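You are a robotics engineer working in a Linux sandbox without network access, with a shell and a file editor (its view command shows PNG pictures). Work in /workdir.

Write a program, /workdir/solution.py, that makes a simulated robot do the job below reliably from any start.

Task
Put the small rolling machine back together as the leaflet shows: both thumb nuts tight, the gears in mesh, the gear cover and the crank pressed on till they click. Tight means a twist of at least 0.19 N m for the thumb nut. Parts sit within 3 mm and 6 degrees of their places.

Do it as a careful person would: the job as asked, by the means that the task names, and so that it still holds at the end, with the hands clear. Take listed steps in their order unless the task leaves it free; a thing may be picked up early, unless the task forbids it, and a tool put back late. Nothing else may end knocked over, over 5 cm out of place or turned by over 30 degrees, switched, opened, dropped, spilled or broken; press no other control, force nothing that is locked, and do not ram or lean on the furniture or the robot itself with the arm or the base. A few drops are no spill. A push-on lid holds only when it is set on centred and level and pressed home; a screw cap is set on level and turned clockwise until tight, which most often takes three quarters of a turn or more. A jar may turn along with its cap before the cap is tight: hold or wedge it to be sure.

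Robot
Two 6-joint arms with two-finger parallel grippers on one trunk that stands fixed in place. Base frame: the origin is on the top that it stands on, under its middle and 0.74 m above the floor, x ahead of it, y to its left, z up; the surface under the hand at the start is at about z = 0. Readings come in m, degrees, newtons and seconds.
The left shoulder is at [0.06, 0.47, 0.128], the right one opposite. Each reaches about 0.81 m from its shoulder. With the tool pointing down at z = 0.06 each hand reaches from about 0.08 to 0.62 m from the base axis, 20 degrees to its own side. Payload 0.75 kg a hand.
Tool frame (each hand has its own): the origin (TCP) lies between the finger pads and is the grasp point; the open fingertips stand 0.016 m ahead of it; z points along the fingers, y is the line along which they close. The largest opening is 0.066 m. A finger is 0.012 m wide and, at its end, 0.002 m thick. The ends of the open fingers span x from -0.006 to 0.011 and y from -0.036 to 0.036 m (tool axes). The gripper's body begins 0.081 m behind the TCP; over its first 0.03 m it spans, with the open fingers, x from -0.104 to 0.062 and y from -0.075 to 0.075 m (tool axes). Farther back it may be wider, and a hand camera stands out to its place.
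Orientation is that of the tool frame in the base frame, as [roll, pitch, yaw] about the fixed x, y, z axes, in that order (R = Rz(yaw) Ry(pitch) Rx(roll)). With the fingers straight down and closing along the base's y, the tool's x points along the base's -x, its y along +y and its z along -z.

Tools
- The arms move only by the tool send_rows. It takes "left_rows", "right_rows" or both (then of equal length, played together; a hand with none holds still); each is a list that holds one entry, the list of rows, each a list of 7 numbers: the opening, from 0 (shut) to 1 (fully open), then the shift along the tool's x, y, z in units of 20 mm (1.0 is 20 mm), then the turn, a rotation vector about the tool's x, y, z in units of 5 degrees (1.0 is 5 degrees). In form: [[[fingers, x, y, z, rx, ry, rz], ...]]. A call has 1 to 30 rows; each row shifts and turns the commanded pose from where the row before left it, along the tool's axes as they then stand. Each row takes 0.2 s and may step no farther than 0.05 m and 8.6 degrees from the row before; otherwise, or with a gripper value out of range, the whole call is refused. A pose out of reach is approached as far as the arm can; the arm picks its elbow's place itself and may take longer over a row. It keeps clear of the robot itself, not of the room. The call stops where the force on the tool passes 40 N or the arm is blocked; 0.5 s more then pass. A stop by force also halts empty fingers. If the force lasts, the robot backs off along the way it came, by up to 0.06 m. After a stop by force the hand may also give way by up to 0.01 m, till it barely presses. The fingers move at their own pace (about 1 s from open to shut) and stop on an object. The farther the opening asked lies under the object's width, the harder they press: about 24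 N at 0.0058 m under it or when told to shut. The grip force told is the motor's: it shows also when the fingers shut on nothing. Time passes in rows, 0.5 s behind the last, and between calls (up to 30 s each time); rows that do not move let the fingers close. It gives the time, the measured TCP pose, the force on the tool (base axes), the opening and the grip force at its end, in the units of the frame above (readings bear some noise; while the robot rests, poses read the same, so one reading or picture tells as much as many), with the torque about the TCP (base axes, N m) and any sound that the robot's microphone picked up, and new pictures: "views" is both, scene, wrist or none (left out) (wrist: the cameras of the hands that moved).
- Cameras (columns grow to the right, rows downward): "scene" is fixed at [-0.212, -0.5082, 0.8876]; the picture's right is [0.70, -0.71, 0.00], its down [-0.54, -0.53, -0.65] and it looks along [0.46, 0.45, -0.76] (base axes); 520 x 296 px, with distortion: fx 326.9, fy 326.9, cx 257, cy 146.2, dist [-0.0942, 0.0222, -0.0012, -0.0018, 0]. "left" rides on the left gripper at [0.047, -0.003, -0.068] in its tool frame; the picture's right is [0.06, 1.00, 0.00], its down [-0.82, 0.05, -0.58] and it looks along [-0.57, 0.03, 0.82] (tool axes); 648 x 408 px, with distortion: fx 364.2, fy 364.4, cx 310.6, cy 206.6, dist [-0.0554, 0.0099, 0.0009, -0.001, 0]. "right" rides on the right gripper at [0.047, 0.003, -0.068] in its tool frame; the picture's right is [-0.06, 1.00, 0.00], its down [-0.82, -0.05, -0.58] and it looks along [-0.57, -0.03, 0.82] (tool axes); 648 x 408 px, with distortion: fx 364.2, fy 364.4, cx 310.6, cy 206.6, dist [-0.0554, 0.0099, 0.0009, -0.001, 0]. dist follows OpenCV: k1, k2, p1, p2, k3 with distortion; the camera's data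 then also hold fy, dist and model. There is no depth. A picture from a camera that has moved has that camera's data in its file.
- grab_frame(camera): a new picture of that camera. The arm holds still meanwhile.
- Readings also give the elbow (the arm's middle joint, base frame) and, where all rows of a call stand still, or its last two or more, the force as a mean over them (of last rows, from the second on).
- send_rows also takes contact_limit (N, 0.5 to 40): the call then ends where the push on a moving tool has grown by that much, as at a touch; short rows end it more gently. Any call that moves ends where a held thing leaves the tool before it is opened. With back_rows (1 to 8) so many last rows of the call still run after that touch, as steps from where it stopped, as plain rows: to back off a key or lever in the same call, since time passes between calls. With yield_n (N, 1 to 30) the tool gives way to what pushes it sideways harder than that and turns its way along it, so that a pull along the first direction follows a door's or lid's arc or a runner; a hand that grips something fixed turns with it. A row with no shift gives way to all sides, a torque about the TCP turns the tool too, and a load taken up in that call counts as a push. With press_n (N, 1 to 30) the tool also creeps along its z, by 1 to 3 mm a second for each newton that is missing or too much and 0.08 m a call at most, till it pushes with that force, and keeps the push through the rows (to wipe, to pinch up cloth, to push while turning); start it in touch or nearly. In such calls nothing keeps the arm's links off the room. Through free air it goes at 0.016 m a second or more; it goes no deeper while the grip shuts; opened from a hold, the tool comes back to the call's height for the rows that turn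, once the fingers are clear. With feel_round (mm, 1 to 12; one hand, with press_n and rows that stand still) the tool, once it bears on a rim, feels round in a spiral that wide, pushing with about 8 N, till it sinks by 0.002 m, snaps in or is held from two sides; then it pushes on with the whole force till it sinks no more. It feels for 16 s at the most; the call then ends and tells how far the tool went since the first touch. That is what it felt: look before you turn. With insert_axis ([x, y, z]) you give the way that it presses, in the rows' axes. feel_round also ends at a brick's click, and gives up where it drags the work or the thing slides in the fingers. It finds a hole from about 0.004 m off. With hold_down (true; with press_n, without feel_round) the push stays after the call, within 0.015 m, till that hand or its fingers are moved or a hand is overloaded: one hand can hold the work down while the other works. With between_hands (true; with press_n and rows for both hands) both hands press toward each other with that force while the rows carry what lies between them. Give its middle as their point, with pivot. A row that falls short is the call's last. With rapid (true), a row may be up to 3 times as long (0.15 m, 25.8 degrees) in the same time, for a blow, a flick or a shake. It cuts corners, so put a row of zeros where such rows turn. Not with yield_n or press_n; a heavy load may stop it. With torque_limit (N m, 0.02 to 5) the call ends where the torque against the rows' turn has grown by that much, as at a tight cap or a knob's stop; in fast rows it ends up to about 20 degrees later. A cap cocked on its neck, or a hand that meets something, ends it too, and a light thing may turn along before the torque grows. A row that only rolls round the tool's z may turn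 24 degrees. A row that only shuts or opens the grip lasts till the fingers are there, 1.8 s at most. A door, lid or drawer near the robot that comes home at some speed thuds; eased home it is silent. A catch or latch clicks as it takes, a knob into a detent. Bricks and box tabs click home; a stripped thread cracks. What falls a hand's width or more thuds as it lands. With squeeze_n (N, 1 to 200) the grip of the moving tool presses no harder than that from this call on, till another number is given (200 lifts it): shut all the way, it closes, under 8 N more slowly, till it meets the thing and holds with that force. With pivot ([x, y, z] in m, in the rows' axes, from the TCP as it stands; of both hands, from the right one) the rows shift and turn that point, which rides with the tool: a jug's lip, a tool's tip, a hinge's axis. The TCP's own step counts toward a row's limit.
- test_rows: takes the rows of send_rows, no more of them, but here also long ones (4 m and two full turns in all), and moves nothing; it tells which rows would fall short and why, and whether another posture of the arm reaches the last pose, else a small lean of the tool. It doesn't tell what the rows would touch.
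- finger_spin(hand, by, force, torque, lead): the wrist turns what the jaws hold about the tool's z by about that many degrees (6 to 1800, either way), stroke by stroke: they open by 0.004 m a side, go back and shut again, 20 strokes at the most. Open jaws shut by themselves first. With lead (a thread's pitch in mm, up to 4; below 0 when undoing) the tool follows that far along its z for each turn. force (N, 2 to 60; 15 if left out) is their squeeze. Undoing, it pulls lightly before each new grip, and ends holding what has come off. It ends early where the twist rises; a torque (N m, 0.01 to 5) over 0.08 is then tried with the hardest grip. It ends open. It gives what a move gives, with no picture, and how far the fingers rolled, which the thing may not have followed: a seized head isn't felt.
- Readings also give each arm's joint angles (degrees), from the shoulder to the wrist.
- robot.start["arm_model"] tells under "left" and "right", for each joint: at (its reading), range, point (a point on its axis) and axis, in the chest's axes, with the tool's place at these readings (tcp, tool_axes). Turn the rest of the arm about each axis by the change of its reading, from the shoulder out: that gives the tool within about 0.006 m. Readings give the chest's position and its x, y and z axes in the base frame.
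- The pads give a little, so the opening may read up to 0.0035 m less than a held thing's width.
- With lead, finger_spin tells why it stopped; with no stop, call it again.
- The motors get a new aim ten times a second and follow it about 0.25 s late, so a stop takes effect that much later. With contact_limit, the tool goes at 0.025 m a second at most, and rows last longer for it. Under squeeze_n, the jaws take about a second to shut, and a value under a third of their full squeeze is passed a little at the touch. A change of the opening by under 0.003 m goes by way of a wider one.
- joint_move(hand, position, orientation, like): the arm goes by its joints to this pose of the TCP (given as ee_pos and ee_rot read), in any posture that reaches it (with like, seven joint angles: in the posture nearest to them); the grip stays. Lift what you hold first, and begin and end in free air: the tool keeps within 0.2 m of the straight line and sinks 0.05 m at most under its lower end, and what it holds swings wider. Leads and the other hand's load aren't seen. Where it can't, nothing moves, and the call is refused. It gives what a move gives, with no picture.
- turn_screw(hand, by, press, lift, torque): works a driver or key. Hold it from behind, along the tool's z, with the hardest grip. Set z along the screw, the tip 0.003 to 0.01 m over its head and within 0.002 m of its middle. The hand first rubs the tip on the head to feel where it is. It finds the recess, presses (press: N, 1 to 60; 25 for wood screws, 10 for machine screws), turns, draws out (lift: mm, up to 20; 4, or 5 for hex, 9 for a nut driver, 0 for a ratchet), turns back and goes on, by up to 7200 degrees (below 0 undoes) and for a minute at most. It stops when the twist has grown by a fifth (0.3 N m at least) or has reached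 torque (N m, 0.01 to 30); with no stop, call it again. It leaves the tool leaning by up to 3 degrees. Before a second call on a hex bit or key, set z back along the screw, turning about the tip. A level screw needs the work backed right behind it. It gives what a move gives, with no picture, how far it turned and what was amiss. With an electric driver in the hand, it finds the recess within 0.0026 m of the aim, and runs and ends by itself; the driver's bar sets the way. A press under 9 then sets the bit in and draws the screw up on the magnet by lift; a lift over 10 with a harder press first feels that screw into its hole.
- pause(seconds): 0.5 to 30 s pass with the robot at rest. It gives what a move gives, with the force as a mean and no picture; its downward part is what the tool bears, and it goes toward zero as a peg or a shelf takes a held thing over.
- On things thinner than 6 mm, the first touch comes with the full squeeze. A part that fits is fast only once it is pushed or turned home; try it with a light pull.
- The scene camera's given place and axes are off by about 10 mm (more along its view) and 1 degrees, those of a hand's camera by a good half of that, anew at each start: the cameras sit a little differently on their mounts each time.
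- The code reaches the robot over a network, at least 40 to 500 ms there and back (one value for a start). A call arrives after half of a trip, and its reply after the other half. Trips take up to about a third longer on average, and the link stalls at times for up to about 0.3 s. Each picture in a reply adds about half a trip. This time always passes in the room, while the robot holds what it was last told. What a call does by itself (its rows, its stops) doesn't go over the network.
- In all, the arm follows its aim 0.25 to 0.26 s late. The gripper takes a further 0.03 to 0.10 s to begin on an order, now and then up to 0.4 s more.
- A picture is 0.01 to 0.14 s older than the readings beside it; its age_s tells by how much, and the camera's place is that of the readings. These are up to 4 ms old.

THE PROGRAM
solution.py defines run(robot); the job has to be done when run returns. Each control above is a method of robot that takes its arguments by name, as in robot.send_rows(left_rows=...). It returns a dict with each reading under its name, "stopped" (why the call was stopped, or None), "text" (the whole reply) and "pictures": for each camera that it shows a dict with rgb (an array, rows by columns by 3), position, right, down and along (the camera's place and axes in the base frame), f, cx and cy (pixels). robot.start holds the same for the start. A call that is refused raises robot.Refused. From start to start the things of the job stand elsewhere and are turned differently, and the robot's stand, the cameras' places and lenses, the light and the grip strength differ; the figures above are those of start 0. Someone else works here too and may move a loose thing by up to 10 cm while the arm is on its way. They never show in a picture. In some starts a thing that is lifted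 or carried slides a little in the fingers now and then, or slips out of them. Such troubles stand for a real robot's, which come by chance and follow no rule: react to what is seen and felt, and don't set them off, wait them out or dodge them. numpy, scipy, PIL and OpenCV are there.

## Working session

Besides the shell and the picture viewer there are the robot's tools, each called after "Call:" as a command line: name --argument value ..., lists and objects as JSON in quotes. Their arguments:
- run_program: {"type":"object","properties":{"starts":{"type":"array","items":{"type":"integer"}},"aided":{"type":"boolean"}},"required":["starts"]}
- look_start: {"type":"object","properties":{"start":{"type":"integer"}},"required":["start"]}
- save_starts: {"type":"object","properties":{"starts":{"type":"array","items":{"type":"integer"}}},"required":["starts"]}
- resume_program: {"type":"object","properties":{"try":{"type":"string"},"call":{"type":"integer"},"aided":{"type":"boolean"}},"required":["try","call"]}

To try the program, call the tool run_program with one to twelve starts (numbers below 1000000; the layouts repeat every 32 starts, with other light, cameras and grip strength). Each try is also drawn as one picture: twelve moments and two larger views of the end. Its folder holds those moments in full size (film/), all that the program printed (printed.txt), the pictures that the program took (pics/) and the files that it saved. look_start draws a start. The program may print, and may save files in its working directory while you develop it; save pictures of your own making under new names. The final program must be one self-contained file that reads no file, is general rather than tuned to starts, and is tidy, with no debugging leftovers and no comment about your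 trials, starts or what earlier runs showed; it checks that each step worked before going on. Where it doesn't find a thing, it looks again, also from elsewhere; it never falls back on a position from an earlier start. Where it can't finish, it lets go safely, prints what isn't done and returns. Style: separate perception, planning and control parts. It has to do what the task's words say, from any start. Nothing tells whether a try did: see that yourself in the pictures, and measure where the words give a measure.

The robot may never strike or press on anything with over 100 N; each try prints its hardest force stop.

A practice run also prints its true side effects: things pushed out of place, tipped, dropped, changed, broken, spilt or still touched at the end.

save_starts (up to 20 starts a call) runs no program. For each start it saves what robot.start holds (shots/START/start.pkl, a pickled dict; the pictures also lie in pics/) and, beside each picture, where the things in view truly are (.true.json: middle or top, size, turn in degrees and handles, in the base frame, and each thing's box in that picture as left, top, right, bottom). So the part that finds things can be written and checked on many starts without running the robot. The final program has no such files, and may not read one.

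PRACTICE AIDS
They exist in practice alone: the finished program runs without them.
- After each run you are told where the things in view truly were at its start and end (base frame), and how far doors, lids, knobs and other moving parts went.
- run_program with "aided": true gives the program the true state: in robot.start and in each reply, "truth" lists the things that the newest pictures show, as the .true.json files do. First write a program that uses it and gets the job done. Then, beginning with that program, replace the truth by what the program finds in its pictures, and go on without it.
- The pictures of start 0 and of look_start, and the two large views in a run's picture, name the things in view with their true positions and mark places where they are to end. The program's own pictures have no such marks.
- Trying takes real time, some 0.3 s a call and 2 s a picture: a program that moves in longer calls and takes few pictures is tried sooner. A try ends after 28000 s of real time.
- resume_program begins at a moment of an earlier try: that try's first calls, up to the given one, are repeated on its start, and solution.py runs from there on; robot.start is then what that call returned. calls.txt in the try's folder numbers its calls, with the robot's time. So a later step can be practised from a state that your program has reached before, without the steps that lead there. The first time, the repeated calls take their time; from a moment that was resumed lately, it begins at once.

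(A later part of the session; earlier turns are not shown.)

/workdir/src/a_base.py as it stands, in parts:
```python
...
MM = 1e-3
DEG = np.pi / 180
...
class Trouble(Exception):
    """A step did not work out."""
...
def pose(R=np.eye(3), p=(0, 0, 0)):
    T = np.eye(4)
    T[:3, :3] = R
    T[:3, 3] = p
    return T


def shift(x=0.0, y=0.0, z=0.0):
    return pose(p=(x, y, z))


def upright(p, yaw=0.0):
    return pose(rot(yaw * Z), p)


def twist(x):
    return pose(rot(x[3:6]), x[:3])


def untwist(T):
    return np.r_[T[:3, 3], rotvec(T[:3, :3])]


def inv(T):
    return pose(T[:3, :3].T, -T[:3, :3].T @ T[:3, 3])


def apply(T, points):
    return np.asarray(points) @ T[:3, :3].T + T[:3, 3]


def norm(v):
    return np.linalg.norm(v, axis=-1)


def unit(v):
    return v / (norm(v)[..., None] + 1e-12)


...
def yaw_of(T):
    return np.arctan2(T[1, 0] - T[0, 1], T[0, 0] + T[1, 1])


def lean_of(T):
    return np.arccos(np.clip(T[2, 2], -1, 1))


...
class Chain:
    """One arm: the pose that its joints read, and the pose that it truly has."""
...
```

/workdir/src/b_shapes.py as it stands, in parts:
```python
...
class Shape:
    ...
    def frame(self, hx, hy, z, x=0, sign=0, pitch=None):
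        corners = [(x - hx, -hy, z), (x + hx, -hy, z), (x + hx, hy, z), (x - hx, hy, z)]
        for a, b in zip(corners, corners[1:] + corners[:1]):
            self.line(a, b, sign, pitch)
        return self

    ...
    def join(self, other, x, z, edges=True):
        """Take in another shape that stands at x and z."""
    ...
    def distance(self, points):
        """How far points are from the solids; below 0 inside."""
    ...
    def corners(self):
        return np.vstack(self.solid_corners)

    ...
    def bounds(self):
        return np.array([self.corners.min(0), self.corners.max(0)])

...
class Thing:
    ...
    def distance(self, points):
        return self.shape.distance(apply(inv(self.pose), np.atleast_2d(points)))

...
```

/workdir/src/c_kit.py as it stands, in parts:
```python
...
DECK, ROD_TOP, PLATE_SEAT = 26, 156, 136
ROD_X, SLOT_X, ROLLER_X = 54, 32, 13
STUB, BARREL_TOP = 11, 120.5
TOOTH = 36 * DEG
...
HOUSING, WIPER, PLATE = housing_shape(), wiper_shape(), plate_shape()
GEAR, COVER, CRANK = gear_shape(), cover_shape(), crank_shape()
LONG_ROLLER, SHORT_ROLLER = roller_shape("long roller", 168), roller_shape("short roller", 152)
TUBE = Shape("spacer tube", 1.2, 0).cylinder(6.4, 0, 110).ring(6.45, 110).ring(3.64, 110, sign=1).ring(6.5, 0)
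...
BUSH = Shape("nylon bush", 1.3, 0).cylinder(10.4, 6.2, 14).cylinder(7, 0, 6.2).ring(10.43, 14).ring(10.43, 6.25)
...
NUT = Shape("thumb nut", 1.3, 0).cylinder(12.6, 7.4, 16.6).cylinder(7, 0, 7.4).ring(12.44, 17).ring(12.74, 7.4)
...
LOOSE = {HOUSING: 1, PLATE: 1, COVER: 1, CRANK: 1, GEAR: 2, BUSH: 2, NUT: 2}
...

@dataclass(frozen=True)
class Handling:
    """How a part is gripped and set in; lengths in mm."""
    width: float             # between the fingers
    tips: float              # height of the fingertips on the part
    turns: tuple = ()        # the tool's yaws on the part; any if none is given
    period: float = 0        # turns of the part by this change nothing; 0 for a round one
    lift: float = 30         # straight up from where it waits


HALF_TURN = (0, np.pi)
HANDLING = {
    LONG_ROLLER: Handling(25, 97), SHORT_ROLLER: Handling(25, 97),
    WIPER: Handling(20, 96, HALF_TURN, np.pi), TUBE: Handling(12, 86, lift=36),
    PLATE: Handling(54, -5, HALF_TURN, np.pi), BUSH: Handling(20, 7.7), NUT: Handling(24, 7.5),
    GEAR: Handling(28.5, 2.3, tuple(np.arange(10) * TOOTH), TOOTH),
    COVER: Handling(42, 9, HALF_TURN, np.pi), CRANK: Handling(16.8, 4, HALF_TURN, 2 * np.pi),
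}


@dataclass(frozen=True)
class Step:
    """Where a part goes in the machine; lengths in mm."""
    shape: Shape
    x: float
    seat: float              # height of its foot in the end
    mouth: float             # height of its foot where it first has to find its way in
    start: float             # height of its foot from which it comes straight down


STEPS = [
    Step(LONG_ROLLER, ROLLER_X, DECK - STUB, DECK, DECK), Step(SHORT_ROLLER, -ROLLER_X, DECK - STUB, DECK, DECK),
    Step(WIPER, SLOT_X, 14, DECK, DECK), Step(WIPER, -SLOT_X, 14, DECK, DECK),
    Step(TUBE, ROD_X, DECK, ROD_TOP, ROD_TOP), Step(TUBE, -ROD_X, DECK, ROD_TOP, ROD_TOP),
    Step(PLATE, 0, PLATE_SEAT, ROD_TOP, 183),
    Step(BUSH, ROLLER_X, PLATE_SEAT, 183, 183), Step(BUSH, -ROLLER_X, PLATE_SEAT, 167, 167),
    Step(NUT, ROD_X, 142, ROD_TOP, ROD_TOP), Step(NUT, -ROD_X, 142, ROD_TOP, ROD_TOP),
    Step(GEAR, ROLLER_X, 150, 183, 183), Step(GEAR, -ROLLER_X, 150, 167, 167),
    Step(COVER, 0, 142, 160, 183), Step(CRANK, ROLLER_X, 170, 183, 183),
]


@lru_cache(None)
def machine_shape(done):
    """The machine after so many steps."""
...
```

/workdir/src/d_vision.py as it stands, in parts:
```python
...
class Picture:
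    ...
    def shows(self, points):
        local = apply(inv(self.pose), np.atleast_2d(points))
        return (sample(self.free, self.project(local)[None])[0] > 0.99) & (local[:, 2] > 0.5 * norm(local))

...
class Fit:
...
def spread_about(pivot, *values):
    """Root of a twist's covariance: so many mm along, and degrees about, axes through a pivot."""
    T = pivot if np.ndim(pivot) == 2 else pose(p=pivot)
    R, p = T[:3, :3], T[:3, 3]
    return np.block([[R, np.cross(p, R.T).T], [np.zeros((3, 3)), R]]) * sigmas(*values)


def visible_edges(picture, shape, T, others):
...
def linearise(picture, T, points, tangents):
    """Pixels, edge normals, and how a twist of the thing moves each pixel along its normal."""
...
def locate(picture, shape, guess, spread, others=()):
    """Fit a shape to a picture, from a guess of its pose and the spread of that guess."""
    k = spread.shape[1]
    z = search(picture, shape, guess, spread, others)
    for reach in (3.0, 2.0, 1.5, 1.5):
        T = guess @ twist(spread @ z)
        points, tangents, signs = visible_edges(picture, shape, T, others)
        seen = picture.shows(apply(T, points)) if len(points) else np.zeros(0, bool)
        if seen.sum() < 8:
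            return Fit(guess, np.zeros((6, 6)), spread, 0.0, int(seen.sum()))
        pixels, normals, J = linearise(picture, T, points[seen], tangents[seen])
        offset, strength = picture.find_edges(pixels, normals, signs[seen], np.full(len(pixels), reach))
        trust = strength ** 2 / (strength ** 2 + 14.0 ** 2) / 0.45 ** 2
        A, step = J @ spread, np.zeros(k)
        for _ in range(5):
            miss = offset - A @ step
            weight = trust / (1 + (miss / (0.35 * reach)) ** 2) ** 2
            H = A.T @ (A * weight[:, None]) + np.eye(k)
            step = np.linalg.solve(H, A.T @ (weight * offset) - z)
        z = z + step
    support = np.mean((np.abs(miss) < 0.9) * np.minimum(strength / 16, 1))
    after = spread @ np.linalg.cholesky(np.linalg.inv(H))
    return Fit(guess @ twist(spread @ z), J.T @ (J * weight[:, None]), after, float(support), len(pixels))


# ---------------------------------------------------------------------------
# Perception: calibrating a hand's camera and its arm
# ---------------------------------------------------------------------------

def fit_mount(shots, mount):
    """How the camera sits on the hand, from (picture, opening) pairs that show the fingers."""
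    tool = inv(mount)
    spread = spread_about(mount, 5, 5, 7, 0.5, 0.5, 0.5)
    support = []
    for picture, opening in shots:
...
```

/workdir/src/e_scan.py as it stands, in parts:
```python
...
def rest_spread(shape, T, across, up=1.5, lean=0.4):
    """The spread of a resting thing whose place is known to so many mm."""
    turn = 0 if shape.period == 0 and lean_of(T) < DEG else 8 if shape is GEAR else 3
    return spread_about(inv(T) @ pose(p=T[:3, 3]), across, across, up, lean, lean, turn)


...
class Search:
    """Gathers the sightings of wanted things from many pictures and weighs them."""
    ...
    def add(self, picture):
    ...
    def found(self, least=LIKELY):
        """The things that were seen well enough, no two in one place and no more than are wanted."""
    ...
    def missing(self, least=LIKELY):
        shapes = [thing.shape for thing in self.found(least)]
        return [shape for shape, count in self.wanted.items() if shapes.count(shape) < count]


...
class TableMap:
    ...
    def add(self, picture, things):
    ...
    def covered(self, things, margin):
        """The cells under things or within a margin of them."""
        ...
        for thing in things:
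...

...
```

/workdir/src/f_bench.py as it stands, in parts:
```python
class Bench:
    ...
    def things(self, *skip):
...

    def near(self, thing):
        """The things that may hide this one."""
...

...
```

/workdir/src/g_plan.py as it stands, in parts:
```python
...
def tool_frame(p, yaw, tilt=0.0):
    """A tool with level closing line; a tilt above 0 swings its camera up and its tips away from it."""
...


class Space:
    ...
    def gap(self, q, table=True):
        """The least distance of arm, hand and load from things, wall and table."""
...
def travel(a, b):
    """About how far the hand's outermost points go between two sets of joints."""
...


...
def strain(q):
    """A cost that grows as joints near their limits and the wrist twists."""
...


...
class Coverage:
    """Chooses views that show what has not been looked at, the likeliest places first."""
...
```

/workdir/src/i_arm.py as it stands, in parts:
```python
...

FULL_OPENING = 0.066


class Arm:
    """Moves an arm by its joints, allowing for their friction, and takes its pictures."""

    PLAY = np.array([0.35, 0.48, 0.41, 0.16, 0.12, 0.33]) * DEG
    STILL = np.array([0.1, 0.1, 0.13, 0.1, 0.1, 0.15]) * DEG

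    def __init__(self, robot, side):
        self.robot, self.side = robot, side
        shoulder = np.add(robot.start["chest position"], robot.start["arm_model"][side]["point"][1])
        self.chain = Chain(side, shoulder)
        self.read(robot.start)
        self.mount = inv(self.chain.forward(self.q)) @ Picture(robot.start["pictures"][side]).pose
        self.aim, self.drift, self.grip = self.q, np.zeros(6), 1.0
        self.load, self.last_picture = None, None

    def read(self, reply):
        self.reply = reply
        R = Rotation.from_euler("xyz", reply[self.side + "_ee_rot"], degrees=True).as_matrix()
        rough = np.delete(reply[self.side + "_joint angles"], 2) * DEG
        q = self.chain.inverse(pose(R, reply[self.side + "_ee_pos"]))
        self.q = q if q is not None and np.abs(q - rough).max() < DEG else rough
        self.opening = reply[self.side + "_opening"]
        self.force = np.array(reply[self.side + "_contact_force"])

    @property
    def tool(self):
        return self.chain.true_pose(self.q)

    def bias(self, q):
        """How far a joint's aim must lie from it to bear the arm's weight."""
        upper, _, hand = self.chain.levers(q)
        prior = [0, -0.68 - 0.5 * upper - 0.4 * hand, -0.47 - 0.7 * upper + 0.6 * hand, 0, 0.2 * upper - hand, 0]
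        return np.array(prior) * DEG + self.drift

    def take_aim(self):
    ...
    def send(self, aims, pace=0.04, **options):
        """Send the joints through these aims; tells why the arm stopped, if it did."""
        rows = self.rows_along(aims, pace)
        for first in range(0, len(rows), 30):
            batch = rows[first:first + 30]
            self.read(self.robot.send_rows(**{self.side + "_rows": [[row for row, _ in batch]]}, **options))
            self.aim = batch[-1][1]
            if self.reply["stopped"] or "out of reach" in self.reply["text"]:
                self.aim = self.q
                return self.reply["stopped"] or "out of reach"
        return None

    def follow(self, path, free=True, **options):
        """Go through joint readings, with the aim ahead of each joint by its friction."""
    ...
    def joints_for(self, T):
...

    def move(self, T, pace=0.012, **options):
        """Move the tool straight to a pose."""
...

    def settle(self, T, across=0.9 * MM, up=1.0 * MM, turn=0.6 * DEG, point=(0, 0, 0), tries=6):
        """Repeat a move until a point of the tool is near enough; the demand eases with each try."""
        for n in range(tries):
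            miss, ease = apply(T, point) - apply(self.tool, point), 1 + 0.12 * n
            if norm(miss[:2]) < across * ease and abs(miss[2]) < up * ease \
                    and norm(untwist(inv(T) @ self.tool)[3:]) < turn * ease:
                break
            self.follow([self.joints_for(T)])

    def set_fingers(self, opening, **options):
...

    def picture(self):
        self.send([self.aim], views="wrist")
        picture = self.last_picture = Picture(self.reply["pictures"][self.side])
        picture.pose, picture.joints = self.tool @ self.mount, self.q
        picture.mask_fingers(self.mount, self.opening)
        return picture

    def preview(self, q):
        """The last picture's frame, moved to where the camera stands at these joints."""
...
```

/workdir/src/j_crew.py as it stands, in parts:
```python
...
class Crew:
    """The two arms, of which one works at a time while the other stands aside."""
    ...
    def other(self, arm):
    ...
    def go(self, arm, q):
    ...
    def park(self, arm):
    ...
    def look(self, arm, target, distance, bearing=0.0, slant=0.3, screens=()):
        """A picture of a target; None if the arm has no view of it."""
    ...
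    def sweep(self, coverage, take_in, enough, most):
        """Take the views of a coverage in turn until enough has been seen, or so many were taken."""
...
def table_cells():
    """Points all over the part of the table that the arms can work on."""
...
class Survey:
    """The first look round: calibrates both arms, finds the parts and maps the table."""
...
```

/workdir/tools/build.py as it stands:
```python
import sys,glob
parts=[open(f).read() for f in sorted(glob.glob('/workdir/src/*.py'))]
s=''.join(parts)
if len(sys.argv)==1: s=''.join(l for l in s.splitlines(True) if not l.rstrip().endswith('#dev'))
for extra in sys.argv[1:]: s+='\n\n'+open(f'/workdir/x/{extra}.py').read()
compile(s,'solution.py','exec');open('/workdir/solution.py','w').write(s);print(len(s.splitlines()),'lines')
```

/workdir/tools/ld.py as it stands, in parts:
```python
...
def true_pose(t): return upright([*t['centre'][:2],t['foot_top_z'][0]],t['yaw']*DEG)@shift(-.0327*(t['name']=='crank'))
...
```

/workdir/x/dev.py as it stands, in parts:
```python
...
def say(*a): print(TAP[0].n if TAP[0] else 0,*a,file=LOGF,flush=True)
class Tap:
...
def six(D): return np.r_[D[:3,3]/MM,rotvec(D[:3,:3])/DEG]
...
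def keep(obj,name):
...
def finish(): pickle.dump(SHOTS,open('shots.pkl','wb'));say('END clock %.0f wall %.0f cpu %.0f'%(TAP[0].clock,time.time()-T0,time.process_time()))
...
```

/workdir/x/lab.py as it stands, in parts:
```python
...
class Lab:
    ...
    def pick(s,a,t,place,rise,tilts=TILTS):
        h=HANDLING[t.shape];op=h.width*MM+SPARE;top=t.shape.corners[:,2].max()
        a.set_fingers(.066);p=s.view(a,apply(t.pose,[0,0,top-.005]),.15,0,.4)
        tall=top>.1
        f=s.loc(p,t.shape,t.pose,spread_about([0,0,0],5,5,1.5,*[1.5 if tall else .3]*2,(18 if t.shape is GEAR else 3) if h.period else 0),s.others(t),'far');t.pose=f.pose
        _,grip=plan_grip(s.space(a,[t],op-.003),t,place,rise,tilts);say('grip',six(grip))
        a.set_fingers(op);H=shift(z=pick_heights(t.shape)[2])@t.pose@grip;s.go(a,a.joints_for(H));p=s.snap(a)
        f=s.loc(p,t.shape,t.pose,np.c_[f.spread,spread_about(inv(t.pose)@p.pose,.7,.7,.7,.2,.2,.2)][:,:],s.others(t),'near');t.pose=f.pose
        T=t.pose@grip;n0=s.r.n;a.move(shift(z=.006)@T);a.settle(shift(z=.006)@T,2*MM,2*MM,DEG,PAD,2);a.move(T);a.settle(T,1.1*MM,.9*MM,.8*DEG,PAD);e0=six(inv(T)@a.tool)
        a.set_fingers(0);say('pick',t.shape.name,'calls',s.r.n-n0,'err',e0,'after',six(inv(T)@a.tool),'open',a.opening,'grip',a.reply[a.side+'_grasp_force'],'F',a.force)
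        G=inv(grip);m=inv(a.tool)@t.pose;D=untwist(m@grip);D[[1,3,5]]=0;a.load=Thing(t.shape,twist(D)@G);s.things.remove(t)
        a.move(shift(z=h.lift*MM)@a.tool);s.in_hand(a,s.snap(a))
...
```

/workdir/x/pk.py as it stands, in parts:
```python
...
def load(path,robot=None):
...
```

```bash
cd /workdir && python - <<'E'
import re
p='src/c_kit.py';s=open(p).read()
a=s.index('@dataclass(frozen=True)\nclass Handling');b=s.index('@lru_cache(None)\ndef machine_shape')
s=s[:a]+'''@dataclass(frozen=True)
class Handling:
    """How a part is gripped; lengths in mm."""
    width: float             # between the fingers
    tips: float              # height of the fingertips on the part
    turns: tuple = ()        # the tool's yaws on the part; any if none is given
    lift: float = 30         # straight up from where it waits


HALF_TURN = (0, np.pi)
HANDLING = {
    LONG_ROLLER: Handling(25, 97), SHORT_ROLLER: Handling(25, 97), WIPER: Handling(20, 96, HALF_TURN),
    TUBE: Handling(12, 86, lift=36), PLATE: Handling(54, -5, HALF_TURN), BUSH: Handling(20, 7.7),
    NUT: Handling(24, 8.5), GEAR: Handling(28.5, 2.3, tuple(np.arange(10) * TOOTH)),
    COVER: Handling(42, 9, HALF_TURN), CRANK: Handling(16.8, 4, HALF_TURN),
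}


@dataclass(frozen=True)
class Step:
    """Where a part goes in the machine; the heights are those of its foot, in mm."""
    shape: Shape
    x: float
    gates: tuple             # where it has to find its way onto or into something
    seat: float              # where it ends

    @property
    def rest(self):
        """Where it comes to rest when it is set on; a nut then stands on its thread."""
        return self.seat + THREAD * (self.shape is NUT)

    @property
    def rise(self):
        """From there up to where it is free of the machine, in m."""
        return (max(self.gates[0], LONG_TOP * (self.shape is COVER)) + 8 - self.rest) * MM


LONG_TOP, SHORT_TOP, ROD_LEDGE, PLATE_TOP, GEAR_TOP, THREAD = 183, 167, 140, 142, 160, 7
STEPS = [
    Step(LONG_ROLLER, ROLLER_X, (DECK,), DECK - STUB), Step(SHORT_ROLLER, -ROLLER_X, (DECK,), DECK - STUB),
    Step(WIPER, SLOT_X, (DECK,), 14), Step(WIPER, -SLOT_X, (DECK,), 14),
    Step(TUBE, ROD_X, (ROD_TOP, ROD_LEDGE), DECK), Step(TUBE, -ROD_X, (ROD_TOP, ROD_LEDGE), DECK),
    Step(PLATE, 0, (LONG_TOP, SHORT_TOP, ROD_TOP, ROD_LEDGE), PLATE_SEAT),
    Step(BUSH, ROLLER_X, (LONG_TOP, PLATE_TOP), PLATE_SEAT), Step(BUSH, -ROLLER_X, (SHORT_TOP, PLATE_TOP), PLATE_SEAT),
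    Step(NUT, ROD_X, (ROD_TOP,), PLATE_TOP), Step(NUT, -ROD_X, (ROD_TOP,), PLATE_TOP),
    Step(GEAR, ROLLER_X, (LONG_TOP,), 150), Step(GEAR, -ROLLER_X, (SHORT_TOP, GEAR_TOP), 150),
    Step(COVER, 0, (GEAR_TOP,), PLATE_TOP), Step(CRANK, ROLLER_X, (LONG_TOP,), 168),
]


'''+s[b:]
open(p,'w').write(s)

p='src/d_vision.py';s=open(p).read()
s=s.replace('''    return Fit(guess @ twist(spread @ z), J.T @ (J * weight[:, None]), after, float(support), len(pixels))
''','''    return Fit(guess @ twist(spread @ z), J.T @ (J * weight[:, None]), after, float(support), len(pixels))


def doubt_left(picture, thing, spread, point, others):
    """How far sideways a point of a thing would still be in doubt after a fit to this picture."""
    points, tangents, _ = visible_edges(picture, thing.shape, thing.pose, others)
    seen = picture.shows(apply(thing.pose, points)) if len(points) else []
    if np.sum(seen) >= 8:
        A = linearise(picture, thing.pose, points[seen], tangents[seen])[2] @ spread / 1.5
        spread = spread @ np.linalg.cholesky(np.linalg.inv(A.T @ A + np.eye(A.shape[1])))
    return np.linalg.norm((spread[:3].T + np.cross(spread[3:].T, point))[:, :2])
''')
open(p,'w').write(s)

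p='src/e_scan.py';s=open(p).read()
s+='''
    def free_spots(self, things, radius):
        """Places on bare table with so much room round them."""
        free = (self.bare & ~self.covered(things, 0)).astype(np.uint8)
        room = cv2.distanceTransform(cv2.morphologyEx(free, cv2.MORPH_CLOSE, np.ones((2, 2))), cv2.DIST_L2, 3)
        return self.grid[::5, ::5][room[::5, ::5] * self.CELL > radius]
'''
open(p,'w').write(s)

p='src/i_arm.py';s=open(p).read()
s=s.replace('''FULL_OPENING = 0.066

''','''FULL_OPENING = 0.066


class Dropped(Trouble):
    """A part has left the fingers."""

    def __init__(self, part):
        super().__init__("the %s slipped out of the fingers" % part.shape.name)
        self.part = part

''')
s=s.replace('''        self.load, self.last_picture = None, None
''','''        self.load, self.last_picture, self.snaps = None, None, 0
''')
s=s.replace('''        self.force = np.array(reply[self.side + "_contact_force"])
''','''        self.force = np.array(reply[self.side + "_contact_force"])
        self.torque = np.array(reply[self.side + "_wrist_torque"])
''')
s=s.replace('''        return self.chain.true_pose(self.q)

''','''        return self.chain.true_pose(self.q)

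    @property
    def held(self):
        """The load where it is now."""
        return Thing(self.load.shape, self.tool @ self.load.pose)

''')
s=s.replace('''            self.aim = batch[-1][1]
            if self.reply["stopped"] or "out of reach" in self.reply["text"]:
                self.aim = self.q
                return self.reply["stopped"] or "out of reach"
        return None
''','''            stopped = self.reply["stopped"] or ("out of reach" if "out of reach" in self.reply["text"] else None)
            self.aim = self.q if stopped else batch[-1][1]
            self.snaps += "snap" in self.reply["text"] or "click" in self.reply["text"]
            if self.load and self.opening < 0.4 * HANDLING[self.load.shape].width * MM:
                part, self.load = self.held, None
                raise Dropped(part)
            if stopped:
                return stopped
        return None
''')
s=s.replace('''point=(0, 0, 0), tries=6):''','''point=(0, 0, 0), tries=6, free=True):''')
s=s.replace('''            self.follow([self.joints_for(T)])
''','''            self.follow([self.joints_for(T)], free)
''')
s=s.replace('''    def picture(self):''','''    def let_go(self):
        """Open the fingers a little; gives the load as it was left."""
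        part, self.load = self.held, None
        self.set_fingers(self.opening + 9 * MM)
        return part

    def see_load(self, picture, others=()):
        """Find how the load sits in the fingers now."""
        shape, place = self.load.shape, self.load.pose
        closing = unit(Y - place[1, 2] * place[:3, 2])
        pinch = inv(place) @ pose(np.c_[np.cross(closing, place[:3, 2]), closing, place[:3, 2]], PAD)
        spread = spread_about(pinch, 2, 0.3, 2.5, 0.4, 2.5, 3 if shape in (GEAR, CRANK) else 0.5)
        fit = locate(picture, shape, self.tool @ place, spread, others)
        if fit.support > 0.45:
            self.load.pose = inv(self.tool) @ fit.pose
        return fit.support > 0.45

    def picture(self):''')
open(p,'w').write(s)
E
cat > src/h_grasp.py <<'E'


# ---------------------------------------------------------------------------
# Planning: grips that suit both where a part waits and where it goes
# ---------------------------------------------------------------------------

PAD = np.array([1.0, 0.0, 9.0]) * MM
TIP_ENDS = np.array([[-5, 0, 16], [9.5, 0, 16]]) * MM
TILTS = np.array([0, 12, -12, 24, -24, 36, -36, 48]) * DEG
SPARE = 12 * MM


@dataclass
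class Berth:
    """A pose of a part, which it enters and leaves straight up and down over so much height."""
    pose: np.ndarray
    rise: float = 30 * MM


def grip_on(shape, turn, tilt, lowest=-np.inf, pad=PAD):
    """The tool's pose in a part's frame, with the fingertips no lower than given."""
    T = tool_frame((0, 0, 0), turn, tilt) @ pose(p=-pad)
    return shift(z=max(HANDLING[shape].tips * MM, lowest) - apply(T, TIP_ENDS)[:, 2].min()) @ T


def clearing(shape):
    """How far the hand rises from a grip until it is clear of the part."""
    return shape.bounds[1, 2] - HANDLING[shape].tips * MM + 14 * MM


def column_cost(space, T, rise, wanted):
    """The cost of moving the tool straight up and down over a pose."""
    joints = [space.chain.joints_for(shift(z=h) @ T) for h in (0, rise / 2, rise)]
    if any(q is None for q in joints) or np.abs(joints[0] - joints[-1]).max() > 70 * DEG:
        return np.inf
    least = np.inf
    for q in joints:
        least = min(least, space.gap(q, table=False))
        if least < 0.5 * MM:
            return np.inf
    return max(map(strain, joints)) + 3 * max(0, 1 - least / wanted) ** 2


def softness(chain, T):
    """A cost for fine work far out, where the arm gives way."""
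    return (norm((T[:3, 3] - chain.shoulder)[:2]) / 0.52) ** 6


def place_options(space, shape, grip, goal):
    """(cost, pose) of the part at its goal, in all its like-looking turns, the best first."""
    period = shape.period or np.pi / 12
    poses = [goal.pose @ upright((0, 0, 0), k * period) for k in range(round(2 * np.pi / period))]
    costs = [column_cost(space, T @ grip, max(goal.rise, clearing(shape)), 6 * MM) for T in poses]
    return sorted(((cost, T) for cost, T in zip(costs, poses) if cost < np.inf), key=lambda option: option[0])


def plan_grip(space, shape, source, goal):
    """(cost, grip) of the best grip for carrying a part from one berth to another; the cost may be endless."""
    best = np.inf, None
    lowest = 1.2 * MM - min(source.pose[2, 3], goal.pose[2, 3])
    turns = HANDLING[shape].turns or np.arange(24) * np.pi / 12
    for tilt in TILTS:
        fixed = 2 * abs(tilt) + softness(space.chain, goal.pose) + 0.3 * softness(space.chain, source.pose)
        if best[0] < fixed:
            break
        grips = [grip_on(shape, turn, tilt, lowest) for turn in turns]
        costs = [column_cost(space, source.pose @ grip, max(source.rise, clearing(shape)), 10 * MM) for grip in grips]
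        for k in np.argsort(costs)[:2 if shape.period > TOOTH else 1]:
            if fixed + costs[k] < best[0]:
                for cost, _ in place_options(space, shape, grips[k], goal)[:1]:
                    best = min(best, (fixed + costs[k] + cost, grips[k]), key=lambda option: option[0])
    return best


def plan_relay(giver, taker, shape, source, goal, spots):
    """(cost, berth) of a place on the table where one arm can leave a part for the other."""
    def farness(spot):
        return sum(softness(space.chain, pose(p=spot)) for space in (giver, taker))

    best, tried = (np.inf, None), []
    for spot in sorted(spots, key=farness):
        if best[0] < 2.0 + 0.3 * len(tried) or len(tried) == 8:
            break
        if all(norm(spot - other) > 0.05 for other in tried):
            tried.append(spot)
            for yaw in np.arange(0, shape.period, 45 * DEG) if shape.period else [0]:
                berth = Berth(upright(spot, yaw))
                cost = plan_grip(taker, shape, berth, goal)[0]
                if cost < best[0]:
                    best = min(best, (cost + plan_grip(giver, shape, source, berth)[0], berth), key=lambda o: o[0])
    return best


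def plan_inspection(space, preview, machine, spread, point, hover):
    """Joints near a hovering pose of the tool from which the camera sees the machine past the load."""
    options = []
    offsets = [r * np.array([np.cos(a), np.sin(a), 0]) for r in (0.025, 0.05, 0.08) for a in np.arange(12) * np.pi / 6]
    for offset in [np.zeros(3)] + offsets:
        T = pose(p=machine.pose[:3, :3] @ offset) @ hover
        q = space.chain.joints_for(T)
        if q is not None:
            doubt = doubt_left(preview(q), machine, spread, point, [Thing(space.load.shape, T @ space.load.pose)])
            options.append((doubt / (0.25 * MM) + norm(offset) / 0.06 + strain(q), q, T, doubt))
    home = space.chain.joints_for(hover)
    wanted = min(space.gap(home) - 0.3 * MM, 4 * MM)
    for cost, q, T, doubt in sorted(options, key=lambda option: option[0]):
        if np.abs(q - home).max() < 45 * DEG and all(space.gap(q + t * (home - q)) > wanted for t in np.arange(6) / 6):
            say("inspection", six(inv(hover) @ T)[:3], "doubt %.2f cost %.2f" % (doubt / MM, cost))  #dev
            return q
    return home


def plan_stroke(space, nut):
    """(cost, grips) for the longest clockwise turn of a nut; the grips are in the nut's frame."""
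    best = np.inf, None
    turns = -np.arange(24) * np.pi / 12
    for tilt in TILTS:
        fixed = 3 * abs(tilt) + softness(space.chain, nut)
        if best[0] < fixed + 1:
            break
        grips = [grip_on(NUT, turn, tilt, 9.5 * MM, PAD * Z) for turn in turns]
        joints = [space.chain.joints_for(nut @ grip) for grip in grips]
        free = [q is not None and np.all(np.minimum(q - Chain.LOW, Chain.HIGH - q) > 2 * DEG)
                and space.gap(q) > 2.5 * MM for q in joints]
        for first in np.flatnonzero(free):
            run = [first]
            while len(run) < 23 and free[(run[-1] + 1) % 24] \
                    and np.abs(joints[(run[-1] + 1) % 24] - joints[run[-1]]).max() < 45 * DEG:
                run.append((run[-1] + 1) % 24)
            cost = fixed + 20 / max(len(run) - 1, 0.01)
            if len(run) > 4 and cost < best[0] and column_cost(space, nut @ grips[first], 0.035, 6 * MM) < np.inf:
                best = cost, [grips[k] for k in run]
    return best
E
cat > src/k_fetch.py <<'E'


# ---------------------------------------------------------------------------
# Control: fetching parts
# ---------------------------------------------------------------------------

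class Fetcher:
    """Brings a part into the hand of an arm that can take it to its goal."""

    RELAY_COST = 1.5

    def __init__(self, crew):
        self.crew, self.bench = crew, crew.bench
        self.source = None

    def fetch(self, shape, goal):
        """Gives the arm that then holds the part."""
        for attempt in range(8):
            if not any(part.shape is shape for part in self.bench.parts):
                self.find_again(shape, self.bench.machine.middle)
            _, arm, part, relay = min((self.plan(part, goal) for part in self.bench.parts if part.shape is shape),
                                      key=lambda plan: plan[0])
            if arm is None:
                raise Trouble("no arm can bring the %s to its place" % shape.name)
            if not self.take(arm, part, relay or goal, attempt):
                continue
            if relay is None:
                return arm
            self.put_down(arm, relay)
        raise Trouble("the %s could not be picked up" % shape.name)

    def space(self, arm, part):
        return self.crew.space(arm, part, opening=HANDLING[part.shape].width * MM + 9 * MM, loaded=False)

    def berth_of(self, part):
        if self.bench.machine.distance(part.middle) < 8 * MM:
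            return Berth(part.pose, max((LONG_TOP if part.pose[2, 3] > 0.1 else DECK) * MM + 8 * MM - part.pose[2, 3], 0))
        return Berth(part.pose, HANDLING[part.shape].lift * MM)

    def plan(self, part, goal):
        """(cost, arm, part, relay): who takes the part, and where it is left for the other arm, if it must be."""
        crew, shape, source = self.crew, part.shape, self.berth_of(part)
        spaces = {arm: self.space(arm, part) for arm in crew.arms}
        plans = [(plan_grip(spaces[arm], shape, source, goal)[0], arm, part, None) for arm in crew.arms]
        if min(plan[0] for plan in plans) > self.RELAY_COST + 1.5 and shape in LOOSE:
            taker = min(crew.arms, key=lambda arm: softness(arm.chain, goal.pose))
            giver = crew.other(taker)
            cost, relay = plan_relay(spaces[giver], spaces[taker], shape, source, goal, self.spots(part))
            plans.append((cost + self.RELAY_COST, giver, part, relay))
        say("plans", shape.name, ["%.1f" % plan[0] for plan in plans])  #dev
        best = min(plans, key=lambda plan: plan[0])
        return best if best[0] < np.inf else (np.inf, None, part, None)

    def spots(self, part):
        radius = norm(part.shape.corners[:, :2]).max()
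        for margin in (0.04, 0.025, 0.012):
            spots = self.bench.table.free_spots(self.bench.things(part), radius + margin)
            spots = spots[(spots[:, 0] > 0.1) & (np.abs(spots[:, 1]) < 0.25)]
            if len(spots) > 5:
                break
        return spots

    def sees(self, picture, part, spread):
        """Correct a part's pose by a picture; tells whether it shows the part there."""
        fit = locate(picture, part.shape, part.pose, spread, self.bench.near(part))
        if fit.support > 0.5 and fit.count > 15:
            part.pose = fit.pose
            return True
        return False

    def take(self, arm, part, goal, attempt):
        """Pick a part up; tells whether the arm then holds it."""
        crew, shape, width = self.crew, part.shape, HANDLING[part.shape].width * MM
        top = apply(part.pose, [0, 0, shape.bounds[1, 2] - 5 * MM])
        lean = 1.5 if shape.bounds[1, 2] > 0.1 else 0.3
        arm.set_fingers(FULL_OPENING)
        picture = crew.look(arm, top, 0.15 + 0.03 * (shape is PLATE), (0, 0, 1, -1)[attempt % 4], 0.4, self.bench.near(part))
        if picture and not self.sees(picture, part, rest_spread(shape, part.pose, 5, 1.5, lean)):
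            return self.miss(part, picture)
        self.source = self.berth_of(part)
        _, grip = plan_grip(self.space(arm, part), shape, self.source, goal)
        if grip is None:
            return False
        arm.set_fingers(width + SPARE)
        crew.go(arm, arm.joints_for(shift(z=max(clearing(shape), 0.025)) @ part.pose @ grip))
        spread = rest_spread(shape, part.pose, *((1.2, 0.8, 0.3) if picture else (5, 1.5, lean)))
        picture = arm.picture()
        if not self.sees(picture, part, spread):
            return self.miss(part, picture)
        T = part.pose @ grip
        stopped = arm.move(shift(z=6 * MM) @ T)
        arm.settle(shift(z=6 * MM) @ T, 2 * MM, 2 * MM, DEG, PAD, 2)
        stopped = stopped or arm.move(T)
        arm.settle(T, 1.1 * MM, 0.9 * MM, 0.8 * DEG, PAD)
        if not stopped and norm(apply(arm.tool, PAD) - apply(T, PAD)) < 3.5 * MM:
            arm.set_fingers(0)
        say("pick", arm.side, shape.name, "tilt %.0f" % (lean_of(grip) / DEG - 180), six(inv(T) @ arm.tool), "open", arm.opening, arm.reply[arm.side + "_grasp_force"], arm.force)  #dev
        if not -3.5 * MM < arm.opening - width < 2.5 * MM:
            arm.set_fingers(width + SPARE)
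            arm.move(shift(z=clearing(shape)) @ T)
            return False
        astray = untwist(inv(arm.tool) @ T) * [1, 0, 1, 0, 1, shape is CRANK]
        arm.load = Thing(shape, twist(astray) @ inv(grip))
        self.bench.parts.remove(part)
        arm.move(shift(z=self.source.rise) @ arm.tool)
        arm.see_load(arm.picture())
        return True

    def put_down(self, arm, berth):
        """Stand the load on a berth and enter it as a part that waits."""
        shape = arm.load.shape
        options = place_options(self.crew.space(arm, opening=arm.opening + 9 * MM, loaded=False), shape,
                                inv(arm.load.pose), berth)
        place = options[0][1] if options else berth.pose
        self.crew.go(arm, arm.joints_for(shift(z=berth.rise) @ place @ inv(arm.load.pose)))
        arm.see_load(arm.picture())
        T = place @ inv(arm.load.pose)
        arm.move(shift(z=berth.rise) @ T)
        arm.settle(shift(z=berth.rise) @ T, point=arm.load.pose[:3, 3], up=3 * MM, tries=3)
        arm.move(shift(z=-1.5 * MM) @ T, pace=0.005, free=False, contact_limit=15)
        part = arm.let_go()
        part.pose = upright([*part.pose[:2, 3], place[2, 3]], yaw_of(part.pose))
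        self.bench.parts.append(part)
        arm.move(shift(z=max(clearing(shape), 0.025)) @ arm.tool)

    def miss(self, part, picture):
        """A part is not where it was: look for it."""
        say("MISSING", part.shape.name)  #dev
        self.bench.parts.remove(part)
        self.find_again(part.shape, part.middle, [picture])
        return False

    def find_again(self, shape, near, pictures=()):
        """Look for a part, first round a likely place, and enter it."""
        crew, cells = self.crew, table_cells()
        search = Search({shape: 1}, resting, self.bench.things())
        for picture in pictures:
            search.add(picture)
        for arm in crew.arms:
            arm.set_fingers(FULL_OPENING)
            arm.picture()
        coverage = Coverage(cells, np.exp(-norm((cells - near)[:, :2]) / 0.09), crew.arms)
        crew.sweep(coverage, search.add, lambda _: not search.missing(0.3), 30)
        if search.missing():
            raise Trouble("the %s is lost" % shape.name)
        self.bench.parts += search.found()
        say("FOUND", shape.name, six(self.bench.parts[-1].pose))  #dev
E
cat > src/l_fit.py <<'E'


# ---------------------------------------------------------------------------
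# Control: setting a part into the machine
# ---------------------------------------------------------------------------

def machine_spread(machine, across, up, lean, turn):
    return spread_about([0, 0, machine.shape.points[:, 2].mean()], across, across, up, lean, lean, turn)


def see_machine(bench, picture, hiding, again=False):
    """Correct the machine's pose by a picture; tells whether it shows the machine there."""
    machine = bench.machine
    guess = machine.pose if again else upright(machine.pose[:3, 3] * [1, 1, 0], yaw_of(machine.pose))
    spread = machine_spread(machine, *((0.6, 0.4, 0.1, 0.25) if again else (4, 1, 0.3, 1.5)))
    fit = locate(picture, machine.shape, guess, spread, hiding + bench.near(machine))
    if fit.support > 0.5:
        machine.pose = fit.pose
    return fit.support > 0.5


class Fitting:
    """Takes the part that an arm holds down through the gates of its step; heights are in mm."""

    TRIALS = [(0, 0, 0)] * 2 + [(r * np.cos(a), r * np.sin(a), turn) for r, a, turn in
                                zip(np.linspace(0.7, 2.0, 10), np.arange(10) * 2.4, itertools.cycle((1, -1, 0)))]

    def __init__(self, crew, arm, step, yaw):
        self.crew, self.bench, self.arm, self.step = crew, crew.bench, arm, step
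        machine = self.bench.machine
        goal = Berth(machine.pose @ upright((step.x * MM, 0, step.rest * MM), yaw), step.rise)
        options = place_options(crew.space(arm, opening=arm.opening + 9 * MM, loaded=False), step.shape,
                                inv(arm.load.pose), goal)
        if not options:
            raise Trouble("the %s cannot be set in as it is held" % step.shape.name)
        self.yaw = yaw_of(inv(machine.pose) @ options[0][1])
        self.top = step.rest + step.rise / MM

    def tool_at(self, height, x=0, y=0, turn=0):
        turn *= {GEAR: 4, PLATE: 0.4}.get(self.step.shape, 1.5) * DEG
        place = upright(np.array([self.step.x + x, y, height]) * MM, self.yaw + turn)
        return self.bench.machine.pose @ place @ inv(self.arm.load.pose)

    @property
    def height(self):
        return apply(inv(self.bench.machine.pose), self.arm.held.pose[:3, 3])[2] / MM

    def tell(self, *words):  #dev
        say("  ", *words, six(inv(self.bench.machine.pose @ upright((self.step.x * MM, 0, 0), self.yaw)) @ self.arm.held.pose), self.arm.force)  #dev

    def run(self):
        self.inspect()
        for gate in self.step.gates:
            self.pass_gate(gate)
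        self.press_home()

    def see(self, again):
        picture = self.arm.picture()
        self.arm.see_load(picture, [self.bench.machine])
        return see_machine(self.bench, picture, [self.arm.held], again)

    def inspect(self):
        """Measure part and machine in one picture, and hover over the place."""
        arm, machine = self.arm, self.bench.machine
        point = np.array([self.step.x, 0, self.step.gates[-1]]) * MM
        self.crew.go(arm, plan_inspection(self.crew.space(arm), arm.preview, machine, machine_spread(machine, 4, 1, 0.3, 1.5),
                                          point, self.tool_at(self.top)))
        if not self.see(again=False):
            raise Trouble("the machine is not where it was")
        arm.move(self.tool_at(self.top))

    def hover(self, height, trial, free):
        T = self.tool_at(height, *trial)
        self.arm.move(T, pace=0.005, free=free, **({} if free or self.height < height + 8 else {"contact_limit": 12}))
        self.arm.settle(T, 0.7 * MM, 1.5 * MM, point=self.arm.load.pose[:3, 3], tries=6 if free else 2, free=free)

    def pass_gate(self, gate):
        """Peck at a gate, a little to all sides if need be, until the part goes through."""
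        free = gate == self.step.gates[0]
        for n, trial in enumerate(self.TRIALS):
            if n % 3 == 1 or (free and n == 0):
                self.hover(gate + 3.5, trial, free)
                self.see(again=True)
            self.hover(gate + 3.5, trial, free)
            self.tell("hover")  #dev
            self.arm.move(self.tool_at(gate - 7, *trial), pace=0.003, free=False)
            self.tell("PECK", gate, n)  #dev
            if self.height < gate - 3:
                return
        raise Trouble("the %s does not go in" % self.step.shape.name)

    def press_home(self):
        arm, step, snaps = self.arm, self.step, self.arm.snaps
        for _ in range(4):
            if self.height > step.rest + 8:
                arm.move(self.tool_at(step.rest + 4), pace=0.006, free=False, contact_limit=15)
        for depth in (3, 6, 9, 13, 17, 22):
            arm.move(self.tool_at(step.rest - depth), pace=0.003, free=False)
            self.tell("seat", depth)  #dev
            if arm.snaps > snaps if step.shape in (COVER, CRANK) else self.height < step.rest + 2 or depth > 6:
                break
        arm.move(self.tool_at(self.height + 0.5), free=False)


class NutDriver:
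    """Turns a nut down its thread, stroke by stroke, and tightens it."""

    OPENING, SEATED, TIGHT = 0.031, 0.15, 0.25

    def __init__(self, crew, nut):
        self.crew, self.bench, self.nut = crew, crew.bench, nut
        plans = [(*plan_stroke(crew.space(arm, nut, opening=self.OPENING), nut.pose), arm) for arm in crew.arms]
        _, self.grips, self.arm = min(plans, key=lambda plan: plan[0])
        say("stroke plans", ["%.1f" % plan[0] for plan in plans], self.grips and (len(self.grips), 180 - lean_of(self.grips[0]) / DEG))  #dev
        if self.grips is None:
            raise Trouble("no arm can turn the thumb nut")

    def run(self):
        arm = self.arm
        arm.set_fingers(self.OPENING + 5 * MM)
        above = shift(z=0.03) @ self.nut.pose @ self.grips[0]
        self.crew.go(arm, arm.joints_for(above))
        self.see(4)
        arm.move(self.nut.pose @ self.grips[0])
        turned, seated = 0, False
        while turned < 14 * 360 * DEG:
            self.grasp()
            if seated and self.tighten():
                break
            seated, angle = self.turn(self.grips, self.SEATED)
            turned += max(angle, 120 * DEG * seated)
            self.return_to_start()
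        else:
            raise Trouble("the thumb nut does not get tight")
        self.return_to_start()
        arm.move(shift(z=0.03) @ arm.tool)

    def see(self, across):
        nut = self.nut
        fit = locate(self.arm.picture(), NUT, nut.pose, rest_spread(NUT, nut.pose, across, 1, 0.1), [self.bench.machine])
        if fit.support > 0.5:
            place = np.r_[fit.pose[:2, 3], np.clip(fit.pose[2, 3], PLATE_TOP * MM, (PLATE_TOP + THREAD) * MM)]
            nut.pose = pose(nut.pose[:3, :3], place)
            say("   nut at", fit.pose[:3, 3] / MM)  #dev

    def grasp(self):
        self.see(1.5)
        self.arm.settle(self.nut.pose @ self.grips[0], 0.8 * MM, 1.0 * MM, 2 * DEG, PAD * Z, 4)
        self.arm.set_fingers(0)
        if abs(self.arm.opening - HANDLING[NUT].width * MM) > 3.5 * MM:
            raise Trouble("the fingers do not find the thumb nut")

    def turn(self, grips, torque):
        """Turn through these grips; gives whether the twist rose by so much, and the angle."""
        arm, before = self.arm, self.arm.tool
        stopped = arm.follow([arm.joints_for(self.nut.pose @ grip) for grip in grips[1:]], free=False, torque_limit=torque)
        angle = -yaw_of(arm.tool @ inv(before)) % (2 * np.pi)
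        say("  stroke %.0f" % (angle / DEG), stopped, arm.torque, arm.force, arm.opening)  #dev
        return bool(stopped) and "torque" in stopped, angle if angle < 350 * DEG else 0

    def tighten(self):
        """Turn slowly until the twist is well over what is asked; tells whether it got there."""
        grips = [upright((0, 0, 0), -2.5 * DEG * k) @ self.grips[0] for k in range(24)]
        reached, _ = self.turn(grips, self.TIGHT)
        if not reached and self.arm.torque[2] < self.TIGHT:
            self.return_to_start()
            self.grasp()
            return False
        return True

    def return_to_start(self):
        arm = self.arm
        arm.set_fingers(self.OPENING)
        joints = [arm.joints_for(self.nut.pose @ grip) for grip in self.grips]
        here = np.argmin([travel(q, arm.q) for q in joints])
        arm.follow(joints[here::-1])
E
cat > src/m_job.py <<'E'


# ---------------------------------------------------------------------------
# Control: the steps of the leaflet
# ---------------------------------------------------------------------------

class Job:
    def __init__(self, robot):
        self.crew = Crew(robot)
        self.bench, self.fetcher = self.crew.bench, Fetcher(self.crew)
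        self.done, self.gear_turn = 0, 0.0

    def run(self):
        Survey(self.crew).run()
        self.assemble()

    def assemble(self):
        for step in STEPS[self.done:]:
            keep(self, "step %d %s" % (self.done, step.shape.name))  #dev
            self.do(step)
            self.done += 1
            self.bench.machine.shape = machine_shape(self.done)

    def yaw_for(self, step):
        """A part's turn in the machine; the second gear's teeth go between those of the first."""
        return TOOTH / 2 - self.gear_turn if step.shape is GEAR and step.x < 0 else 0.0

    def do(self, step):
        for _ in range(6):
            try:
                part = self.set_in(step)
            except Dropped as drop:
                say("DROPPED", step.shape.name, drop.part.middle / MM)  #dev
                self.fetcher.find_again(step.shape, drop.part.middle)
                continue
            if self.check(step, part):
                if step.shape is NUT:
                    NutDriver(self.crew, part).run()
                self.bench.parts.remove(part)
                return
        raise Trouble("the %s does not sit in its place" % step.shape.name)

    def set_in(self, step):
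        """Fetch a part, set it into the machine and let go of it; gives the part."""
        yaw = self.yaw_for(step)
        place = self.bench.machine.pose @ upright((step.x * MM, 0, step.rest * MM), yaw)
        arm = self.fetcher.fetch(step.shape, Berth(place, step.rise))
        Fitting(self.crew, arm, step, yaw).run()
        part = arm.let_go()
        self.bench.parts.append(part)
        arm.move(shift(z=max(clearing(step.shape), step.rise if step.rise < 0.06 else 0)) @ arm.tool)
        return part

    def check(self, step, part):
        """Look whether a part sits in its place, and note where it is."""
        crew, machine, arm, shape = self.crew, self.bench.machine, self.crew.active, step.shape
        tall = shape.bounds[1, 2] > 0.1
        arm.set_fingers(FULL_OPENING)
        for bearing in (0, 1.5, -1.5):
            turn = yaw_of(inv(machine.pose) @ part.pose)
            place = upright((step.x * MM, 0, step.rest * MM), turn)
            part.pose = machine.pose @ place
            picture = crew.look(arm, part.middle, 0.24 if tall else 0.17, bearing, 0.55)
            if picture is None or not see_machine(self.bench, picture, []):
                continue
            guess = machine.pose @ place
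            fit = locate(picture, shape, guess, rest_spread(shape, guess, 0.8, 4, 1), [machine])
            off = inv(guess) @ fit.pose
            say("CHECK", shape.name, "%.2f" % fit.support, six(off), "turn %.1f" % (yaw_of(place @ off) / DEG))  #dev
            if fit.support > 0.5:
                part.pose = fit.pose
                if shape is GEAR and step.x > 0:
                    self.gear_turn = yaw_of(place @ off)
                return off[2, 3] < 2.5 * MM and (shape is not CRANK or abs(yaw_of(place @ off)) < 4 * DEG)
        return True

    def stand_clear(self):
        for arm in self.crew.arms:
            if arm.load:
                self.fetcher.put_down(arm, self.fetcher.source)
        if self.crew.active:
            self.crew.park(self.crew.active)


def run(robot):
    job = Job(robot)
    try:
        job.run()
    except (Trouble, robot.Refused) as trouble:
        print("Stopped: %s. Not done: %s." % (trouble, ", ".join(step.shape.name for step in STEPS[job.done:])))
    job.stand_clear()
E
cat > x/e10.py <<'E'
def report(job):
    T=TAP[0].truth
def run(robot):
    if RESUME:
        job,n,truth=load(RESUME,Tap(robot));TAP[0].n=n
        for a in job.crew.arms: a.read(robot.start)
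    else: job=Job(Tap(robot))
    try:
        job.assemble() if RESUME else job.run()
        say('RESULT done')
    except Exception:
        say('RESULT failed at',job.done,traceback.format_exc());keep(job,'failed')
    try: job.stand_clear()
    except Exception: say('CLEAR',traceback.format_exc())
    finish()
RESUME=None
E
python tools/build.py pk dev e10
```

```text
2300 lines
```

Call:
run_program --starts '[17,3]' --aided true

```text
start 17: the program ran to its end; ended at 247 s after 142 calls; force stops 0; side effects: none; picture: runs/033_start17/film.png
truly, at the start (base frame, m): end housing middle [0.25, 0.141, 0.078], turned -95.0 degrees; long roller middle [0.36, 0.412, 0.093], turned -99.0 degrees; short roller middle [0.351, 0.353, 0.085], turned -99.0 degrees; side plate middle [0.344, -0.045, 0.015], turned -96.0 degrees; blue wiper middle [0.291, 0.422, 0.066], turned -99.0 degrees; spacer tube middle [0.342, 0.293, 0.075], turned -99.0 degrees; nylon bush middle [0.355, 0.114, 0.007], turned 180.0 degrees; brass gear middle [0.43, 0.116, 0.005], turned -71.0 degrees; blue wiper middle [0.282, 0.363, 0.066], turned -99.0 degrees; spacer tube middle [0.273, 0.304, 0.075], turned -99.0 degrees; nylon bush middle [0.377, 0.184, 0.007], turned 162.0 degrees; brass gear middle [0.34, -0.15, 0.005], turned 96.0 degrees; thumb nut middle [0.073, 0.179, 0.009], turned 47.0 degrees; thumb nut middle [0.212, -0.076, 0.009], turned 35.0 degrees; gear cover middle [0.091, -0.154, 0.013], turned 176.0 degrees; crank middle [0.132, 0.122, 0.018], turned -87.0 degrees
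truly, at the end (base frame, m): end housing middle [0.25, 0.141, 0.078], turned -95.0 degrees; long roller middle [0.248, 0.127, 0.099], turned -95.0 degrees; short roller middle [0.251, 0.154, 0.091], turned -170.0 degrees; side plate middle [0.344, -0.045, 0.015], turned -96.0 degrees; blue wiper middle [0.29, 0.422, 0.066], turned -98.0 degrees; spacer tube middle [0.342, 0.294, 0.075], turned -98.0 degrees; nylon bush middle [0.355, 0.114, 0.007], turned 180.0 degrees; brass gear middle [0.43, 0.116, 0.005], turned -71.0 degrees; blue wiper middle [0.28, 0.363, 0.066], turned -98.0 degrees; spacer tube middle [0.272, 0.304, 0.075], turned -98.0 degrees; nylon bush middle [0.377, 0.184, 0.007], turned 162.0 degrees; brass gear middle [0.34, -0.15, 0.005], turned 96.0 degrees; thumb nut middle [0.073, 0.179, 0.009], turned 47.0 degrees; thumb nut middle [0.212, -0.076, 0.009], turned 35.0 degrees; gear cover middle [0.091, -0.154, 0.013], turned 176.0 degrees; crank middle [0.132, 0.122, 0.018], turned -87.0 degrees

start 3: the program ran to its end; ended at 247 s after 147 calls; force stops 0; side effects: none; picture: runs/033_start3/film.png
truly, at the start (base frame, m): end housing middle [0.109, 0.181, 0.078], turned -26.0 degrees; long roller middle [0.274, 0.41, 0.093], turned -99.0 degrees; short roller middle [0.265, 0.35, 0.085], turned -99.0 degrees; side plate middle [0.389, -0.097, 0.015], turned -100.0 degrees; blue wiper middle [0.205, 0.421, 0.066], turned -99.0 degrees; spacer tube middle [0.255, 0.291, 0.075], turned -99.0 degrees; nylon bush middle [0.212, 0.209, 0.007], turned 42.0 degrees; brass gear middle [0.126, -0.062, 0.005], turned -22.0 degrees; blue wiper middle [0.196, 0.361, 0.066], turned -99.0 degrees; spacer tube middle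 [0.186, 0.302, 0.075], turned -99.0 degrees; nylon bush middle [0.415, 0.06, 0.007], turned -10.0 degrees; brass gear middle [0.302, -0.088, 0.005], turned -103.0 degrees; thumb nut middle [0.361, 0.125, 0.009], turned -131.0 degrees; thumb nut middle [0.16, 0.003, 0.009], turned 96.0 degrees; gear cover middle [0.207, 0.061, 0.013], turned 173.0 degrees; crank middle [0.331, 0.037, 0.018], turned 56.0 degrees
truly, at the end (base frame, m): end housing middle [0.109, 0.181, 0.078], turned -26.0 degrees; long roller middle [0.121, 0.175, 0.099], turned -84.0 degrees; short roller middle [0.097, 0.186, 0.091], turned -101.0 degrees; side plate middle [0.389, -0.097, 0.015], turned -100.0 degrees; blue wiper middle [0.203, 0.421, 0.066], turned -99.0 degrees; spacer tube middle [0.254, 0.292, 0.075], turned -98.0 degrees; nylon bush middle [0.212, 0.209, 0.007], turned 42.0 degrees; brass gear middle [0.126, -0.062, 0.005], turned -22.0 degrees; blue wiper middle [0.194, 0.362, 0.066], turned -99.0 degrees; spacer tube middle [0.185, 0.302, 0.075], turned -98.0 degrees; nylon bush middle [0.415, 0.06, 0.007], turned -10.0 degrees; brass gear middle [0.302, -0.088, 0.005], turned -103.0 degrees; thumb nut middle [0.361, 0.125, 0.009], turned -131.0 degrees; thumb nut middle [0.16, 0.003, 0.009], turned 96.0 degrees; gear cover middle [0.207, 0.061, 0.013], turned 173.0 degrees; crank middle [0.331, 0.037, 0.018], turned 56.0 degrees
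```

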